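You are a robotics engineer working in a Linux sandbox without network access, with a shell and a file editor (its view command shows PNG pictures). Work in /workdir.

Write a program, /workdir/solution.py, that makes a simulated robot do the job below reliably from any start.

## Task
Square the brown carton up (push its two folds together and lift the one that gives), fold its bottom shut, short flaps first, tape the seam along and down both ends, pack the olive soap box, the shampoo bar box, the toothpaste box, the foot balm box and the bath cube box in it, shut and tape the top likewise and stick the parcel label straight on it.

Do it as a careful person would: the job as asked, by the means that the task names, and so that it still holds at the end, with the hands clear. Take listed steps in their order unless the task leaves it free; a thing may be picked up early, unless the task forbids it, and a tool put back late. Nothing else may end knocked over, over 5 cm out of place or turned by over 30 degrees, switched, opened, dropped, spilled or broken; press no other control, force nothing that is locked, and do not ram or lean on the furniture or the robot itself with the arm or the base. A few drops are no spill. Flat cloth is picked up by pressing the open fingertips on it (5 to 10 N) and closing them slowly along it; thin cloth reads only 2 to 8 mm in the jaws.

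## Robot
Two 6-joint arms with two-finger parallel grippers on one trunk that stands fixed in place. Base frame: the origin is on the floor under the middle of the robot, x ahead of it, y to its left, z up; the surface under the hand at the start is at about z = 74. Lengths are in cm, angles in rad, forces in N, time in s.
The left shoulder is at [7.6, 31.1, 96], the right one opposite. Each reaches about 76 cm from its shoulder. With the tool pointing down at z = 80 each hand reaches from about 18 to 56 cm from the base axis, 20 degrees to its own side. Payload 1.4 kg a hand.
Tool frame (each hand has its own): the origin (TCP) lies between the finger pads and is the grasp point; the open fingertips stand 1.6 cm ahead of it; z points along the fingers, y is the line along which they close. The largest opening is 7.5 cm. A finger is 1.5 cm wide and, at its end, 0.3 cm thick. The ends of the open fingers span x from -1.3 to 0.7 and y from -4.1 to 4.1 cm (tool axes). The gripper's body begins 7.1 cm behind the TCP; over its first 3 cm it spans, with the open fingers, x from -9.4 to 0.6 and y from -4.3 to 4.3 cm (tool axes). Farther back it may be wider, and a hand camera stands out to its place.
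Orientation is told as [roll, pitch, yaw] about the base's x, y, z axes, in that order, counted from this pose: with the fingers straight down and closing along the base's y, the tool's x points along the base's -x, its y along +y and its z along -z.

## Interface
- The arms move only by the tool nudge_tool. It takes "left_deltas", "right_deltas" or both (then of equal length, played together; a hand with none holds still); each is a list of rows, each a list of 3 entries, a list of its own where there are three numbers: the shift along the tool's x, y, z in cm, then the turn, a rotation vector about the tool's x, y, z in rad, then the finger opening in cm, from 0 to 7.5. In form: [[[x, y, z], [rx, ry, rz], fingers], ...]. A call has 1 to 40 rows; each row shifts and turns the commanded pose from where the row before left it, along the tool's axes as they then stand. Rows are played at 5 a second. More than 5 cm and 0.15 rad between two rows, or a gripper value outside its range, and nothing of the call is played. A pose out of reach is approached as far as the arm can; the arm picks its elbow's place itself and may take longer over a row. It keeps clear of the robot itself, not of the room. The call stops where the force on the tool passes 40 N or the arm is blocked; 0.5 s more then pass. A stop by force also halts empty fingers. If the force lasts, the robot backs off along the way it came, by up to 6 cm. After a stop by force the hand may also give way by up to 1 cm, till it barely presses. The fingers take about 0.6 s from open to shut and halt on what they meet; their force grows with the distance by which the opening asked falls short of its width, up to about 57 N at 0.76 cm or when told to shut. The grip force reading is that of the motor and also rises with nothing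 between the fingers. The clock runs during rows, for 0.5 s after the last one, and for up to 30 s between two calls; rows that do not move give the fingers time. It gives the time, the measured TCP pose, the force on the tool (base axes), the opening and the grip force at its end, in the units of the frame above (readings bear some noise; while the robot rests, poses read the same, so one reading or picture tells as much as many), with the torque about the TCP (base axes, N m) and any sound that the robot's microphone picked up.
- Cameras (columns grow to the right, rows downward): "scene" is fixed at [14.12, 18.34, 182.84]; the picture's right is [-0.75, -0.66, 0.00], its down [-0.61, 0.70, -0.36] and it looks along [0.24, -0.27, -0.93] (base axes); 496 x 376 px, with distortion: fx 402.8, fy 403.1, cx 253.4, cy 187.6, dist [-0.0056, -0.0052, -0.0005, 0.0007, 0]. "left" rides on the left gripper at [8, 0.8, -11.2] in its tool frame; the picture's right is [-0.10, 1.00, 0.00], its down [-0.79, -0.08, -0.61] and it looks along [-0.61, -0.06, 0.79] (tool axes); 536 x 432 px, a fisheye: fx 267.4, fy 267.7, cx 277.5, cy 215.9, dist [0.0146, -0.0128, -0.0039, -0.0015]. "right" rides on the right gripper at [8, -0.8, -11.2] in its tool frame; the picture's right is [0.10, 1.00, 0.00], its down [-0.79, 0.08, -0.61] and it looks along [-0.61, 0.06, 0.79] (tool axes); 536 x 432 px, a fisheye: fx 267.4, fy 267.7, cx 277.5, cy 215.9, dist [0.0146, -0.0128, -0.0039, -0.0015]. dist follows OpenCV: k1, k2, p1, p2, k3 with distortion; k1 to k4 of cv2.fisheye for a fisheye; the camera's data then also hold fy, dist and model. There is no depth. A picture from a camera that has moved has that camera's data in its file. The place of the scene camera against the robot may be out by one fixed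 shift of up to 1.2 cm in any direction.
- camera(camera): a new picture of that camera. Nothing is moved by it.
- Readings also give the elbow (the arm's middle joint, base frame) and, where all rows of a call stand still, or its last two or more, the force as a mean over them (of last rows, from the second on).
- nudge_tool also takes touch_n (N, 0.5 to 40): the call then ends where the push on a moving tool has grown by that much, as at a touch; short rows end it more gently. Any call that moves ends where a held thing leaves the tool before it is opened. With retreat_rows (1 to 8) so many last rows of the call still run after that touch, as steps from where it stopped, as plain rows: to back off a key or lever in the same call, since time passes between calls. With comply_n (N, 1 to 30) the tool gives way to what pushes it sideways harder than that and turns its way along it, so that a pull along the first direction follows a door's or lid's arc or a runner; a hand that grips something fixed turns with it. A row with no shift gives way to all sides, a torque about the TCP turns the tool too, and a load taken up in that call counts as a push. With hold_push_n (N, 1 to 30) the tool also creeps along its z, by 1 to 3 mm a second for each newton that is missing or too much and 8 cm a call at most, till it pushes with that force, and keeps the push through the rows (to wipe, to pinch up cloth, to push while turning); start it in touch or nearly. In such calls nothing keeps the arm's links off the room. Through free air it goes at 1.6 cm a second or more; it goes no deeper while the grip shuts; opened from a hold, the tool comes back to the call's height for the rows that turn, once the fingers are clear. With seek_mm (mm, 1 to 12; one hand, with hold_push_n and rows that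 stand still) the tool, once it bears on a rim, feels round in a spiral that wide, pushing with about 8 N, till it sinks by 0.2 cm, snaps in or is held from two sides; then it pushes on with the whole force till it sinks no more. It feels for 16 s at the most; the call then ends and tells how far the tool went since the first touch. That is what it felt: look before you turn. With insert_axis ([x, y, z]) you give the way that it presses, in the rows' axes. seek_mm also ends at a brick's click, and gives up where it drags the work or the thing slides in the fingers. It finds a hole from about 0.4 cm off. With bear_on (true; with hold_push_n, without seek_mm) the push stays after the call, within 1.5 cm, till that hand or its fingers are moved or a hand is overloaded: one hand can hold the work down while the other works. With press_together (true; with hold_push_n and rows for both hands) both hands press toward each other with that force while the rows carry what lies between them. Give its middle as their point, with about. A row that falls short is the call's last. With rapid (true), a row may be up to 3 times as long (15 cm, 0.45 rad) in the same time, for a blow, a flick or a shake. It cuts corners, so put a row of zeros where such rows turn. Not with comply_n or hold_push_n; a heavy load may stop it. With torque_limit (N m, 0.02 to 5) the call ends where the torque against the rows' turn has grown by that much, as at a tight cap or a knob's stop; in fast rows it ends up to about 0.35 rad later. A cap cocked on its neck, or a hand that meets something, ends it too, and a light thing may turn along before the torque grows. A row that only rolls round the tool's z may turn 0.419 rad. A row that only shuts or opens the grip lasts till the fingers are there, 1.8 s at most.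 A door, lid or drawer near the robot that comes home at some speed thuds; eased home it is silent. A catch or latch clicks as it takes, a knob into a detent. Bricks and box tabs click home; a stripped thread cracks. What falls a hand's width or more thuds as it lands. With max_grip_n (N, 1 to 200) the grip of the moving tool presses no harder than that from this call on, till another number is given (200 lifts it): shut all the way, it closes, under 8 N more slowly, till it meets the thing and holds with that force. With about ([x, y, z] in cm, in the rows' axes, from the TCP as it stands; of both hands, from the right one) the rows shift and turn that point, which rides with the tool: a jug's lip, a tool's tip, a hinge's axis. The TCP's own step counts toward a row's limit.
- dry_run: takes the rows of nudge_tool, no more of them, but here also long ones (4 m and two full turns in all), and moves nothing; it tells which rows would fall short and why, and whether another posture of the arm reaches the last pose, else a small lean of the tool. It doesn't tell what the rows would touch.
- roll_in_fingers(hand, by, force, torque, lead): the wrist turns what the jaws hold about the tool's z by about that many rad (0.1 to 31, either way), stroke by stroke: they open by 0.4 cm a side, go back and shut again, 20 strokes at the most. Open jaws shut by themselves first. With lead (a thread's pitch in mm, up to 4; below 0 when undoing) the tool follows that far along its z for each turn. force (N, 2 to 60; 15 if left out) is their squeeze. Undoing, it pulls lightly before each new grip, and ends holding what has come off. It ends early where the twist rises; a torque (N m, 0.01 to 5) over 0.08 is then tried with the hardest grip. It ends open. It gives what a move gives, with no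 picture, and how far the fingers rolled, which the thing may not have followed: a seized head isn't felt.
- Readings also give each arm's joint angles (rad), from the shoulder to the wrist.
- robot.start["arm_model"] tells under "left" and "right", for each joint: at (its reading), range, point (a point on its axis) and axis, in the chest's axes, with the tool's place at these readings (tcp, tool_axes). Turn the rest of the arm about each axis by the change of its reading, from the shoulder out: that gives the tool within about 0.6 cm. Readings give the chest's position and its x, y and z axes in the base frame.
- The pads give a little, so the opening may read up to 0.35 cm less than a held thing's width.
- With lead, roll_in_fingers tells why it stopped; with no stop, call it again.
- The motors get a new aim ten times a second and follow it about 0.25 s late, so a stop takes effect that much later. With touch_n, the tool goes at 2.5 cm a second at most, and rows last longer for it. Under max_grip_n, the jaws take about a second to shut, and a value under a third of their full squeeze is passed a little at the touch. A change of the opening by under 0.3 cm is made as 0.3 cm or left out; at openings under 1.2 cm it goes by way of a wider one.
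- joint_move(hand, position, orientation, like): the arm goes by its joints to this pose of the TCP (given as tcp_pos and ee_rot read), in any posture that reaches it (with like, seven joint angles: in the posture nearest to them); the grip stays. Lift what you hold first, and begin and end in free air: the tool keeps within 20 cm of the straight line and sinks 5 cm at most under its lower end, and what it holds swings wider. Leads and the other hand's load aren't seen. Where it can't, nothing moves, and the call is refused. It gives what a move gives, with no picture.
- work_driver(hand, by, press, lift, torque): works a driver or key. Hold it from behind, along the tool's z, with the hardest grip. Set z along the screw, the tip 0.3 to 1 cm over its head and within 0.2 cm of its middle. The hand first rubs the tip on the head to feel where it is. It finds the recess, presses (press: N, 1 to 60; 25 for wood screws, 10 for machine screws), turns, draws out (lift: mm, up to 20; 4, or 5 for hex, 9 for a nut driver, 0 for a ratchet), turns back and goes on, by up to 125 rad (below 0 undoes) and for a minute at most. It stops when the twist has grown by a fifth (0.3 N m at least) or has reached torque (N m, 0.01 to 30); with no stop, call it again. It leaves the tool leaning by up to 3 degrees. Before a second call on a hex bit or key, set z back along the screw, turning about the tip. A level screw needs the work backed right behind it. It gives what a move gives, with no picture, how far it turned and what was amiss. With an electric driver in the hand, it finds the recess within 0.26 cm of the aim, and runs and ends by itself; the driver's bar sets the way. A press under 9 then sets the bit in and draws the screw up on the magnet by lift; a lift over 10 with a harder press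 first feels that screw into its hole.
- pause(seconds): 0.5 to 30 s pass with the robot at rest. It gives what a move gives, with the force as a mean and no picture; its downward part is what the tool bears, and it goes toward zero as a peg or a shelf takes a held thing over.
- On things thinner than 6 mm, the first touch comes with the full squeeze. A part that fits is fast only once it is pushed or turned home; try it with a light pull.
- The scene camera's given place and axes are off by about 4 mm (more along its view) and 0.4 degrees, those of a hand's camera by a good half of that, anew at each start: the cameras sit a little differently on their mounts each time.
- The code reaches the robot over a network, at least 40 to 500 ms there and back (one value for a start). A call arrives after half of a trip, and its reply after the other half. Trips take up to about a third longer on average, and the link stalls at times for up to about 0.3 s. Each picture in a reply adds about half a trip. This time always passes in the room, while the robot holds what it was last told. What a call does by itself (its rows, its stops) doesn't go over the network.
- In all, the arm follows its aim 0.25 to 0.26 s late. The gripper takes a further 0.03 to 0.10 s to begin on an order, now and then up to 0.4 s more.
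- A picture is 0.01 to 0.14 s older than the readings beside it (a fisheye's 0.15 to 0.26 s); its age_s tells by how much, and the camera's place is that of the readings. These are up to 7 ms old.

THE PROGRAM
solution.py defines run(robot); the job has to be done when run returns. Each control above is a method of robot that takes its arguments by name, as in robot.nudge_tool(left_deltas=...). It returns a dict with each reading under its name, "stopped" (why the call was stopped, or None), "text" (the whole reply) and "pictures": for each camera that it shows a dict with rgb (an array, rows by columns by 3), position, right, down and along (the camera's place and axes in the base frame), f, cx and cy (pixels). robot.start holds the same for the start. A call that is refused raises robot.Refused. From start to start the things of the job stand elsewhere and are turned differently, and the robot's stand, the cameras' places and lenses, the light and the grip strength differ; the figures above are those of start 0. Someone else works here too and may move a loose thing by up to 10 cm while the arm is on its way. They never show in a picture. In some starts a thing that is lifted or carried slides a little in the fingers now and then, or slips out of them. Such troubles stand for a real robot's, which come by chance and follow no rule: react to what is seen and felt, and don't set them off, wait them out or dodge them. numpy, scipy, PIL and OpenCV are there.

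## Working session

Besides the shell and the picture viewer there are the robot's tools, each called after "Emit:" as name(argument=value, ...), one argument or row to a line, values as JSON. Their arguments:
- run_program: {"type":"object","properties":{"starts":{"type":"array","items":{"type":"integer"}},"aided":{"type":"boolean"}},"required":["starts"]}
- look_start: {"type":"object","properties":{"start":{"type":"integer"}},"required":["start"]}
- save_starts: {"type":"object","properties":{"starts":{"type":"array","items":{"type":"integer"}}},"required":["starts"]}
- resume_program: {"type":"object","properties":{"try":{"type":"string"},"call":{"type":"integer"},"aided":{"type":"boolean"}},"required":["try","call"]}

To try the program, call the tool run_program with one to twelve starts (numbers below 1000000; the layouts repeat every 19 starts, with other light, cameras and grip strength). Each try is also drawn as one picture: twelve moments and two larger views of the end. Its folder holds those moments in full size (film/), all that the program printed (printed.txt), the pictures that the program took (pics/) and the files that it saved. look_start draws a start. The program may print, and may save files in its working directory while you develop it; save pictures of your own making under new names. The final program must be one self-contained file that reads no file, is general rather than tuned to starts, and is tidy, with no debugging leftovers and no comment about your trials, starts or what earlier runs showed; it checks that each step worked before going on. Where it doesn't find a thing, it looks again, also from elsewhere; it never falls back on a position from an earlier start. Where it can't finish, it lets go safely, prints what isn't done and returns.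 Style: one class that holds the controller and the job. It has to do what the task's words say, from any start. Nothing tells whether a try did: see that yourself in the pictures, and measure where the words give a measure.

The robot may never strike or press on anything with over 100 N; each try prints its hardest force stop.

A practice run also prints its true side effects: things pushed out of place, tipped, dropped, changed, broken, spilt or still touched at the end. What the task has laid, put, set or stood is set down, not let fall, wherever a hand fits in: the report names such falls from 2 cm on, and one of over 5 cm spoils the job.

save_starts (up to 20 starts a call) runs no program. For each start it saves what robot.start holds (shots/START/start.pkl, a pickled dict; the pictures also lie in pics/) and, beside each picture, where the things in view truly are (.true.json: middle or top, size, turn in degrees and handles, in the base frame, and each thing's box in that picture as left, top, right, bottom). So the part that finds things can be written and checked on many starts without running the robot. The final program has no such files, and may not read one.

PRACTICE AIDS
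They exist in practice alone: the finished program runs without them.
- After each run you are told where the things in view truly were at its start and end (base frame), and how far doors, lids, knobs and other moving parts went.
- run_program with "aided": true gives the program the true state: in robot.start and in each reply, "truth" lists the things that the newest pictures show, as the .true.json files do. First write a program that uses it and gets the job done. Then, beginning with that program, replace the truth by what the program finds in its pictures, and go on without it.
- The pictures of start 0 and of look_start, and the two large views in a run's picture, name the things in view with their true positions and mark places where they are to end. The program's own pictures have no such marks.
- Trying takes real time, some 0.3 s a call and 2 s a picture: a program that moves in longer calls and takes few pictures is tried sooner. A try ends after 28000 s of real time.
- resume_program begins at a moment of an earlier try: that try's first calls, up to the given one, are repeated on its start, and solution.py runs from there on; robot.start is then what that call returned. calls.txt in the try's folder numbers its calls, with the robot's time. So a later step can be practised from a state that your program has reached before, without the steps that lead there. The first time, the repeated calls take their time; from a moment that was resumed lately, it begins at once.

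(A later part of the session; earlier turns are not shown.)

Emit:
run_program(
  starts=[190,191,193,199,200,207],
  aided=true,
)

```text
start 190: the program ran to its end; ended at 884 s after 414 calls; force stops 0; side effects: none; picture: runs/075_start190/film.png
truly, at the start (base frame, cm): brown carton middle [43.1, -16.4, 74.2], turned -109.0 degrees; olive soap box middle [33.4, 25.3, 75.5], turned 24.0 degrees; brown carton inside top [38.8, -14.9, 82.3], turned -109.0 degrees; shampoo bar box middle [60.9, 8.6, 75.5], turned 154.0 degrees; toothpaste box middle [61.5, 20.3, 75.5], turned -130.0 degrees; foot balm box middle [49.1, 17.6, 75.8], turned 49.0 degrees; bath cube box middle [47.0, 30.0, 75.6], turned -52.0 degrees; parcel label middle [63.9, -34.3, 81.5], turned -98.0 degrees; brown carton left bottom flap middle [35.9, -10.2, 74.8], turned to 0.0 degrees (shut 90.0, open 0.0); brown carton front bottom flap middle [34.4, -13.4, 74.2], turned to 0.0 degrees (shut 90.0, open 0.0); brown carton left wall middle [44.2, -13.0, 74.8], turned to 2.0 degrees (shut 90.0, open 0.0); brown carton back bottom flap middle [29.3, -28.6, 75.1], turned to 0.0 degrees (shut 90.0, open 0.0); brown carton back wall middle [37.9, -31.5, 75.1], turned to 178.0 degrees (shut 90.0, open 0.0); brown carton right bottom flap middle [28.5, -32.0, 74.5], turned to -0.0 degrees (shut 90.0, open 0.0); brown carton left top flap middle [52.5, -15.9, 74.8], turned to 0.0 degrees (shut 90.0, open 0.0); brown carton right wall middle [36.8, -34.9, 74.5], turned to 2.0 degrees (shut 90.0, open 0.0)
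truly, at the end (base frame, cm): brown carton middle [45.7, 6.3, 79.2], turned -40.0 degrees; olive soap box middle [43.2, 2.4, 76.1], turned -38.0 degrees; shampoo bar box middle [49.1, -1.9, 76.2], turned 139.0 degrees; toothpaste box middle [58.5, 39.6, 75.5], turned -169.0 degrees; parcel label middle [63.9, -34.3, 81.5], turned -98.0 degrees; blue tape gun middle [48.6, -52.1, 76.9], turned 24.0 degrees; label feeder middle [66.5, -34.6, 77.7], turned -98.0 degrees; brown carton right top flap middle [49.7, -7.7, 88.0], turned to -1.3 degrees (shut 90.0, open 0.0); brown carton right wall middle [49.6, -7.6, 79.2], turned to 88.2 degrees (shut 90.0, open 0.0); brown carton back top flap middle [35.5, -6.7, 88.4], turned to -1.3 degrees (shut 90.0, open 0.0); brown carton front top flap middle [45.6, 6.2, 88.4], turned to 1.2 degrees (shut 90.0, open 0.0); brown carton back wall middle [35.6, -6.6, 79.2], turned to 91.8 degrees (shut 90.0, open 0.0); brown carton right bottom flap middle [46.4, -5.1, 74.6], turned to 90.0 degrees (shut 90.0, open 0.0)
truly, parts that move: brown carton left bottom flap turns from 90 (shut) to 0 (open) degrees: 0 at the start, -0.9 to 161 on the way, 93.5 at the end; brown carton front bottom flap turns from 90 (shut) to 0 (open) degrees: 0 at the start, -13 to 90.7 on the way, 90.3 at the end; brown carton left wall turns from 90 (shut) to 0 (open) degrees: 2 at the start, 2 to 134.6 on the way, 88.2 at the end; brown carton back bottom flap turns from 90 (shut) to 0 (open) degrees: 0 at the start, -5.7 to 90.6 on the way, 90.3 at the end; brown carton back wall turns from 90 (shut) to 0 (open) degrees: 178 at the start, 45.4 to 178 on the way, 91.8 at the end; brown carton right bottom flap turns from 90 (shut) to 0 (open) degrees: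 -0 at the start, -0 to 160.1 on the way, 90 at the end; brown carton left top flap turns from 90 (shut) to 0 (open) degrees: 0 at the start, -2.9 to 0 on the way, -2.9 at the end; brown carton right wall turns from 90 (shut) to 0 (open) degrees: 2 at the start, 2 to 134.6 on the way, 88.2 at the end
trouble tape1 204 the tape does not hold the flaps
trouble tape1 265 the tape does not hold the flaps
trouble pack 394 the toothpaste box is not where it was
trouble pack 403 the toothpaste box is not where it was
trouble pack 414 the toothpaste box is not where it was

start 191: the program ran to its end; ended at 917 s after 397 calls; force stops 0; side effects: none; picture: runs/075_start191/film.png
truly, at the start (base frame, cm): brown carton middle [27.8, -8.3, 74.2], turned -92.0 degrees; olive soap box middle [52.7, 16.8, 75.5], turned -159.0 degrees; brown carton inside top [23.3, -8.2, 82.3], turned -92.0 degrees; shampoo bar box middle [22.2, 17.4, 75.5], turned -127.0 degrees; toothpaste box middle [42.9, 14.0, 75.5], turned 101.0 degrees; foot balm box middle [53.2, -6.2, 75.8], turned -11.0 degrees; bath cube box middle [49.7, 33.6, 75.6], turned -122.0 degrees; parcel label middle [58.7, -36.7, 81.5], turned -84.0 degrees; brown carton back top flap middle [36.5, -24.6, 75.1], turned to 0.0 degrees (shut 90.0, open 0.0); brown carton front top flap middle [36.9, -8.6, 74.2], turned to 0.0 degrees (shut 90.0, open 0.0); brown carton back wall middle [27.4, -24.3, 75.1], turned to 178.0 degrees (shut 90.0, open 0.0); brown carton left top flap middle [36.6, -5.1, 74.8], turned to 0.0 degrees (shut 90.0, open 0.0); brown carton left wall middle [27.9, -4.8, 74.8], turned to 2.0 degrees (shut 90.0, open 0.0); brown carton back bottom flap middle [18.2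, -24.1, 75.1], turned to 0.0 degrees (shut 90.0, open 0.0); brown carton front bottom flap middle [18.7, -8.1, 74.2], turned to 0.0 degrees (shut 90.0, open 0.0); brown carton left bottom flap middle [19.1, -4.6, 74.8], turned to 0.0 degrees (shut 90.0, open 0.0)
truly, at the end (base frame, cm): brown carton middle [44.8, 0.0, 79.2], turned -32.0 degrees; parcel label middle [42.4, -4.7, 84.5], turned -121.0 degrees; blue tape gun middle [36.4, -45.1, 76.9], turned 22.0 degrees
truly, parts that move: brown carton back top flap turns from 90 (shut) to 0 (open) degrees: 0 at the start, -6.2 to 90.3 on the way, 90.2 at the end; brown carton front top flap turns from 90 (shut) to 0 (open) degrees: 0 at the start, -0.8 to 90.4 on the way, 90.3 at the end; brown carton back wall turns from 90 (shut) to 0 (open) degrees: 178 at the start, 48.7 to 178 on the way, 92.4 at the end; brown carton left top flap turns from 90 (shut) to 0 (open) degrees: 0 at the start, -0.6 to 157 on the way, 95.3 at the end; brown carton left wall turns from 90 (shut) to 0 (open) degrees: 2 at the start, 2 to 131.3 on the way, 87.6 at the end; brown carton back bottom flap turns from 90 (shut) to 0 (open) degrees: 0 at the start, -5.8 to 90.5 on the way, 90 at the end; brown carton front bottom flap turns from 90 (shut) to 0 (open) degrees: 0 at the start, -12.2 to 90.5 on the way, 90 at the end; brown carton left bottom flap turns from 90 (shut) to 0 (open) degrees: 0 at the start, -0.2 to 160.1 on the way, 92.8 at the end
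done

start 193: the program ran to its end; ended at 921 s after 385 calls; force stops 0; side effects: none; picture: runs/075_start193/film.png
truly, at the start (base frame, cm): brown carton middle [28.8, -5.6, 74.2], turned -66.0 degrees; olive soap box middle [28.3, 23.9, 75.5], turned -98.0 degrees; brown carton inside top [24.8, -7.4, 82.3], turned -66.0 degrees; shampoo bar box middle [32.6, 46.3, 75.5], turned -104.0 degrees; toothpaste box middle [53.8, 0.1, 75.5], turned 0.0 degrees; foot balm box middle [49.9, 40.3, 75.8], turned 21.0 degrees; bath cube box middle [48.4, 17.4, 75.6], turned -114.0 degrees; parcel label middle [59.5, -30.9, 81.5], turned -114.0 degrees; brown carton left wall middle [27.4, -2.4, 74.8], turned to 2.0 degrees (shut 90.0, open 0.0); brown carton front top flap middle [37.2, -1.9, 74.2], turned to 0.0 degrees (shut 90.0, open 0.0); brown carton left top flap middle [35.4, 1.1, 74.8], turned to 0.0 degrees (shut 90.0, open 0.0); brown carton back wall middle [35.3, -20.2, 75.1], turned to 178.0 degrees (shut 90.0, open 0.0); brown carton front bottom flap middle [20.5, -9.3, 74.2], turned to 0.0 degrees (shut 90.0, open 0.0); brown carton left bottom flap middle [19.4, -6.0, 74.8], turned to 0.0 degrees (shut 90.0, open 0.0); brown carton back top flap middle [43.7, -16.5, 75.1], turned to 0.0 degrees (shut 90.0, open 0.0); brown carton back bottom flap middle [27.0, -23.9, 75.1], turned to 0.0 degrees (shut 90.0, open 0.0)
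truly, at the end (base frame, cm): brown carton middle [45.1, 0.3, 79.2], turned -31.0 degrees; parcel label middle [41.3, -4.9, 84.5], turned -129.0 degrees; blue tape gun middle [36.0, -48.2, 76.9], turned 23.0 degrees
truly, parts that move: brown carton left wall turns from 90 (shut) to 0 (open) degrees: 2 at the start, 2 to 135 on the way, 89.3 at the end; brown carton front top flap turns from 90 (shut) to 0 (open) degrees: 0 at the start, -0.9 to 90.7 on the way, 90.3 at the end; brown carton left top flap turns from 90 (shut) to 0 (open) degrees: 0 at the start, -1.4 to 160.7 on the way, 97.6 at the end; brown carton back wall turns from 90 (shut) to 0 (open) degrees: 178 at the start, 45 to 178 on the way, 90.7 at the end; brown carton front bottom flap turns from 90 (shut) to 0 (open) degrees: 0 at the start, -13.4 to 90.8 on the way, 90.1 at the end; brown carton left bottom flap turns from 90 (shut) to 0 (open) degrees: 0 at the start, -0.8 to 159 on the way, 89.8 at the end; brown carton back top flap turns from 90 (shut) to 0 (open) degrees: 0 at the start, -5.7 to 90.3 on the way, 90.2 at the end; brown carton back bottom flap turns from 90 (shut) to 0 (open) degrees: 0 at the start, -4.5 to 90.7 on the way, 90 at the end
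trouble pack 211 the foot balm box is not where it was
trouble pack 218 the foot balm box is not where it was
done

start 199: the program ran to its end; ended at 636 s after 224 calls; force stops 0; side effects: none; picture: runs/075_start199/film.png
truly, at the start (base frame, cm): brown carton middle [43.5, -4.0, 74.2], turned -92.0 degrees; olive soap box middle [64.8, 28.6, 75.5], turned 84.0 degrees; brown carton inside top [39.1, -3.8, 82.3], turned -92.0 degrees; shampoo bar box middle [45.2, 16.5, 75.5], turned 61.0 degrees; toothpaste box middle [48.1, 35.6, 75.5], turned -96.0 degrees; foot balm box middle [54.1, 23.3, 75.8], turned -109.0 degrees; bath cube box middle [32.2, 35.6, 75.6], turned 62.0 degrees; parcel label middle [69.4, -31.8, 81.5], turned -66.0 degrees; brown carton left bottom flap middle [34.9, -0.2, 74.8], turned to 0.0 degrees (shut 90.0, open 0.0); brown carton front bottom flap middle [34.4, -3.7, 74.2], turned to 0.0 degrees (shut 90.0, open 0.0); brown carton back bottom flap middle [33.8, -19.7, 75.1], turned to 0.0 degrees (shut 90.0, open 0.0); brown carton left wall middle [43.7, -0.5, 74.8], turned to 2.0 degrees (shut 90.0, open 0.0); brown carton right bottom flap middle [34.1, -23.2, 74.5], turned to -0.0 degrees (shut 90.0, open 0.0); brown carton back wall middle [42.9, -20.0, 75.1], turned to 178.0 degrees (shut 90.0, open 0.0); brown carton left top flap middle [52.4, -0.8, 74.8], turned to 0.0 degrees (shut 90.0, open 0.0); brown carton right wall middle [42.8, -23.5, 74.5], turned to 2.0 degrees (shut 90.0, open 0.0)
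truly, at the end (base frame, cm): brown carton middle [23.5, -14.2, 86.7], turned -95.0 degrees; olive soap box middle [64.8, 28.6, 75.5], turned 84.0 degrees; brown carton inside top [31.5, -15.0, 91.4], turned -95.0 degrees; shampoo bar box middle [44.5, 51.1, 75.5], turned 120.0 degrees; toothpaste box middle [48.1, 35.6, 75.5], turned -96.0 degrees; foot balm box middle [54.1, 23.3, 75.8], turned -109.0 degrees; bath cube box middle [32.2, 35.6, 75.6], turned 62.0 degrees; parcel label middle [69.4, -31.8, 81.5], turned -66.0 degrees; blue tape gun middle [50.4, -49.5, 76.9], turned 30.0 degrees; brown carton right wall middle [30.6, -26.8, 86.9], turned to 88.5 degrees (shut 90.0, open 0.0); brown carton right bottom flap middle [30.9, -22.8, 91.1], turned to 97.7 degrees (shut 90.0, open 0.0); brown carton back bottom flap middle [39.4, -16.1, 96.3], turned to 1.1 degrees (shut 90.0, open 0.0); brown carton right top flap middle [30.9, -26.6, 78.2], turned to 2.7 degrees (shut 90.0, open 0.0); brown carton back wall middle [39.8, -16.1, 87.2], turned to 91.5 degrees (shut 90.0, open 0.0); label feeder middle [71.8, -30.7, 77.7], turned -66.0 degrees; brown carton back top flap middle [40.1, -16.1, 78.0], turned to -0.3 degrees (shut 90.0, open 0.0)
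truly, parts that move: brown carton left bottom flap turns from 90 (shut) to 0 (open) degrees: 0 at the start, -0.2 to 161.7 on the way, 97.6 at the end; brown carton front bottom flap turns from 90 (shut) to 0 (open) degrees: 0 at the start, -4.7 to 90.5 on the way, 51.7 at the end; brown carton back bottom flap turns from 90 (shut) to 0 (open) degrees: 0 at the start, -6.2 to 14.9 on the way, 1.1 at the end; brown carton left wall turns from 90 (shut) to 0 (open) degrees: 2 at the start, 2 to 133.2 on the way, 88.5 at the end; brown carton right bottom flap turns from 90 (shut) to 0 (open) degrees: -0 at the start, -0.3 to 161.8 on the way, 97.7 at the end; brown carton back wall turns from 90 (shut) to 0 (open) degrees: 178 at the start, 46.8 to 178 on the way, 91.5 at the end; brown carton left top flap turns from 90 (shut) to 0 (open) degrees: 0 at the start, -0.7 to 0 on the way, -0.6 at the end; brown carton right wall turns from 90 (shut) to 0 (open) degrees: 2 at the start, 2 to 133.2 on the way, 88.5 at the end
trouble turn 204 the carton's flap is not in the fingers
trouble turn 213 there is no way to stop the carton's foot
trouble turn 224 there is no way to stop the carton's foot

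start 200: the program ran to its end; ended at 679 s after 251 calls; force stops 0; side effects: tape gun is still touched; picture: runs/075_start200/film.png
truly, at the start (base frame, cm): brown carton middle [49.0, -12.0, 74.2], turned -90.0 degrees; olive soap box middle [67.0, -5.3, 75.5], turned 80.0 degrees; brown carton inside top [44.5, -12.0, 82.3], turned -90.0 degrees; shampoo bar box middle [41.2, 14.7, 75.5], turned -173.0 degrees; toothpaste box middle [39.0, 27.4, 75.5], turned -172.0 degrees; foot balm box middle [71.0, 13.0, 75.8], turned 151.0 degrees; bath cube box middle [59.7, 20.7, 75.6], turned 161.0 degrees; parcel label middle [71.0, -40.0, 81.5], turned -90.0 degrees; brown carton front bottom flap middle [39.9, -12.0, 74.2], turned to 0.0 degrees (shut 90.0, open 0.0); brown carton back bottom flap middle [39.9, -28.0, 75.1], turned to 0.0 degrees (shut 90.0, open 0.0); brown carton left bottom flap middle [40.3, -8.5, 74.8], turned to 0.0 degrees (shut 90.0, open 0.0); brown carton back wall middle [49.0, -28.0, 75.1], turned to 178.0 degrees (shut 90.0, open 0.0); brown carton left wall middle [49.0, -8.5, 74.8], turned to 2.0 degrees (shut 90.0, open 0.0); brown carton front top flap middle [58.1, -12.0, 74.2], turned to 0.0 degrees (shut 90.0, open 0.0); brown carton left top flap middle [57.7, -8.5, 74.8], turned to 0.0 degrees (shut 90.0, open 0.0); brown carton back top flap middle [58.1, -28.0, 75.1], turned to 0.0 degrees (shut 90.0, open 0.0)
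truly, at the end (base frame, cm): brown carton middle [37.5, 12.6, 87.1], turned -13.0 degrees; olive soap box middle [37.7, 37.4, 75.5], turned 11.0 degrees; brown carton inside top [39.4, 20.6, 91.6], turned -13.0 degrees; shampoo bar box middle [47.1, 42.7, 75.5], turned -73.0 degrees; toothpaste box middle [38.8, 31.0, 75.5], turned 167.0 degrees; foot balm box middle [52.5, 33.8, 75.8], turned -180.0 degrees; bath cube box middle [59.7, 20.7, 75.6], turned 161.0 degrees; parcel label middle [71.0, -40.0, 81.5], turned -90.0 degrees; blue tape gun middle [50.8, -54.0, 84.1], turned 25.0 degrees; label feeder middle [73.6, -40.0, 77.7], turned -90.0 degrees; brown carton left bottom flap middle [32.2, 22.1, 91.2], turned to 98.4 degrees (shut 90.0, open 0.0); brown carton back bottom flap middle [41.2, 25.2, 94.6], turned to 53.7 degrees (shut 90.0, open 0.0); brown carton back wall middle [41.9, 28.4, 87.1], turned to 92.4 degrees (shut 90.0, open 0.0)
truly, parts that move: brown carton front bottom flap turns from 90 (shut) to 0 (open) degrees: 0 at the start, -13 to 91.1 on the way, 42.9 at the end; brown carton back bottom flap turns from 90 (shut) to 0 (open) degrees: 0 at the start, -5.5 to 91.2 on the way, 53.7 at the end; brown carton left bottom flap turns from 90 (shut) to 0 (open) degrees: 0 at the start, -0.4 to 161.7 on the way, 98.4 at the end; brown carton back wall turns from 90 (shut) to 0 (open) degrees: 178 at the start, 45.3 to 178 on the way, 92.4 at the end; brown carton left wall turns from 90 (shut) to 0 (open) degrees: 2 at the start, 2 to 134.7 on the way, 87.6 at the end; brown carton front top flap turns from 90 (shut) to 0 (open) degrees: 0 at the start, -2.5 to 3.4 on the way, -0.2 at the end; brown carton left top flap turns from 90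 (shut) to 0 (open) degrees: 0 at the start, -0.9 to 4.4 on the way, 4.4 at the end; brown carton back top flap turns from 90 (shut) to 0 (open) degrees: 0 at the start, -0.7 to 2.9 on the way, 2.9 at the end
trouble room 76 the olive soap box cannot be fetched
trouble room 99 the olive soap box cannot be fetched
trouble tape1 212 a move fell short: right hand out of reach, approached as far as the arm can: row 1 (row 1: the arm would meet the robot's body; short by 0.5 cm and 0.035 rad)
trouble tape1 234 the right arm does not reach far enough
trouble tape1 251 the right arm does not reach far enough

start 207: the program ran to its end; ended at 398 s after 158 calls; force stops 0; side effects: none; picture: runs/075_start207/film.png
truly, at the start (base frame, cm): brown carton middle [44.0, -7.0, 74.2], turned -90.0 degrees; olive soap box middle [37.2, 25.6, 75.5], turned -82.0 degrees; brown carton inside top [39.5, -7.0, 82.3], turned -90.0 degrees; shampoo bar box middle [47.0, 14.9, 75.5], turned 52.0 degrees; toothpaste box middle [51.0, 26.6, 75.5], turned 82.0 degrees; foot balm box middle [61.7, 2.4, 75.8], turned -160.0 degrees; bath cube box middle [64.6, 19.1, 75.6], turned -110.0 degrees; parcel label middle [66.0, -35.0, 81.5], turned -90.0 degrees; blue tape gun middle [46.9, -48.6, 76.9], turned 10.0 degrees; brown carton left bottom flap middle [35.3, -3.5, 74.8], turned to 0.0 degrees (shut 90.0, open 0.0); brown carton left wall middle [44.0, -3.5, 74.8], turned to 2.0 degrees (shut 90.0, open 0.0); brown carton front bottom flap middle [34.9, -7.0, 74.2], turned to 0.0 degrees (shut 90.0, open 0.0); brown carton right bottom flap middle [35.3, -26.5, 74.5], turned to -0.0 degrees (shut 90.0, open 0.0); brown carton left top flap middle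 [52.7, -3.5, 74.8], turned to 0.0 degrees (shut 90.0, open 0.0); brown carton right wall middle [44.0, -26.5, 74.5], turned to 2.0 degrees (shut 90.0, open 0.0); brown carton back bottom flap middle [34.9, -23.0, 75.1], turned to 0.0 degrees (shut 90.0, open 0.0)
truly, at the end (base frame, cm): brown carton middle [32.9, -19.2, 87.1], turned -29.0 degrees; olive soap box middle [37.2, 25.6, 75.5], turned -82.0 degrees; brown carton inside top [36.8, -12.0, 91.6], turned -29.0 degrees; shampoo bar box middle [45.7, 43.4, 75.5], turned 108.0 degrees; toothpaste box middle [51.0, 26.6, 75.5], turned 82.0 degrees; foot balm box middle [54.1, 49.2, 75.8], turned -73.0 degrees; bath cube box middle [32.9, 40.1, 75.6], turned -159.0 degrees; parcel label middle [66.0, -35.0, 81.5], turned -90.0 degrees; blue tape gun middle [49.5, -48.7, 76.9], turned 30.0 degrees; brown carton right wall middle [47.4, -17.8, 87.1], turned to 87.6 degrees (shut 90.0, open 0.0); brown carton right bottom flap middle [43.9, -15.7, 91.3], turned to 97.6 degrees (shut 90.0, open 0.0); label feeder middle [68.6, -35.0, 77.7], turned -90.0 degrees; brown carton right top flap middle [47.3, -17.8, 78.4], turned to 0.5 degrees (shut 90.0, open 0.0); brown carton front bottom flap middle [34.4, -16.4, 94.8], turned to 51.1 degrees (shut 90.0, open 0.0); brown carton front top flap middle [33.0, -19.1, 78.0], turned to 2.0 degrees (shut 90.0, open 0.0); brown carton back bottom flap middle [41.2, -5.4, 96.3], turned to 4.3 degrees (shut 90.0, open 0.0)
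truly, parts that move: brown carton left bottom flap turns from 90 (shut) to 0 (open) degrees: 0 at the start, -0.2 to 161.4 on the way, 97.9 at the end; brown carton left wall turns from 90 (shut) to 0 (open) degrees: 2 at the start, 2 to 134.2 on the way, 87.6 at the end; brown carton front bottom flap turns from 90 (shut) to 0 (open) degrees: 0 at the start, -3 to 90.5 on the way, 51.1 at the end; brown carton right bottom flap turns from 90 (shut) to 0 (open) degrees: -0 at the start, -0 to 160.8 on the way, 97.6 at the end; brown carton left top flap turns from 90 (shut) to 0 (open) degrees: 0 at the start, -0.8 to 0 on the way, -0.8 at the end; brown carton right wall turns from 90 (shut) to 0 (open) degrees: 2 at the start, 2 to 134.2 on the way, 87.6 at the end; brown carton back bottom flap turns from 90 (shut) to 0 (open) degrees: 0 at the start, -6.2 to 16.8 on the way, 4.3 at the end; brown carton front top flap turns from 90 (shut) to 0 (open) degrees: 0 at the start, -0.5 to 2 on the way, 2 at the end
trouble fold1 147 there is no way to take the carton by its flaps
trouble fold1 151 there is no way to take the carton by its flaps
trouble fold1 158 there is no way to take the carton by its flaps
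```

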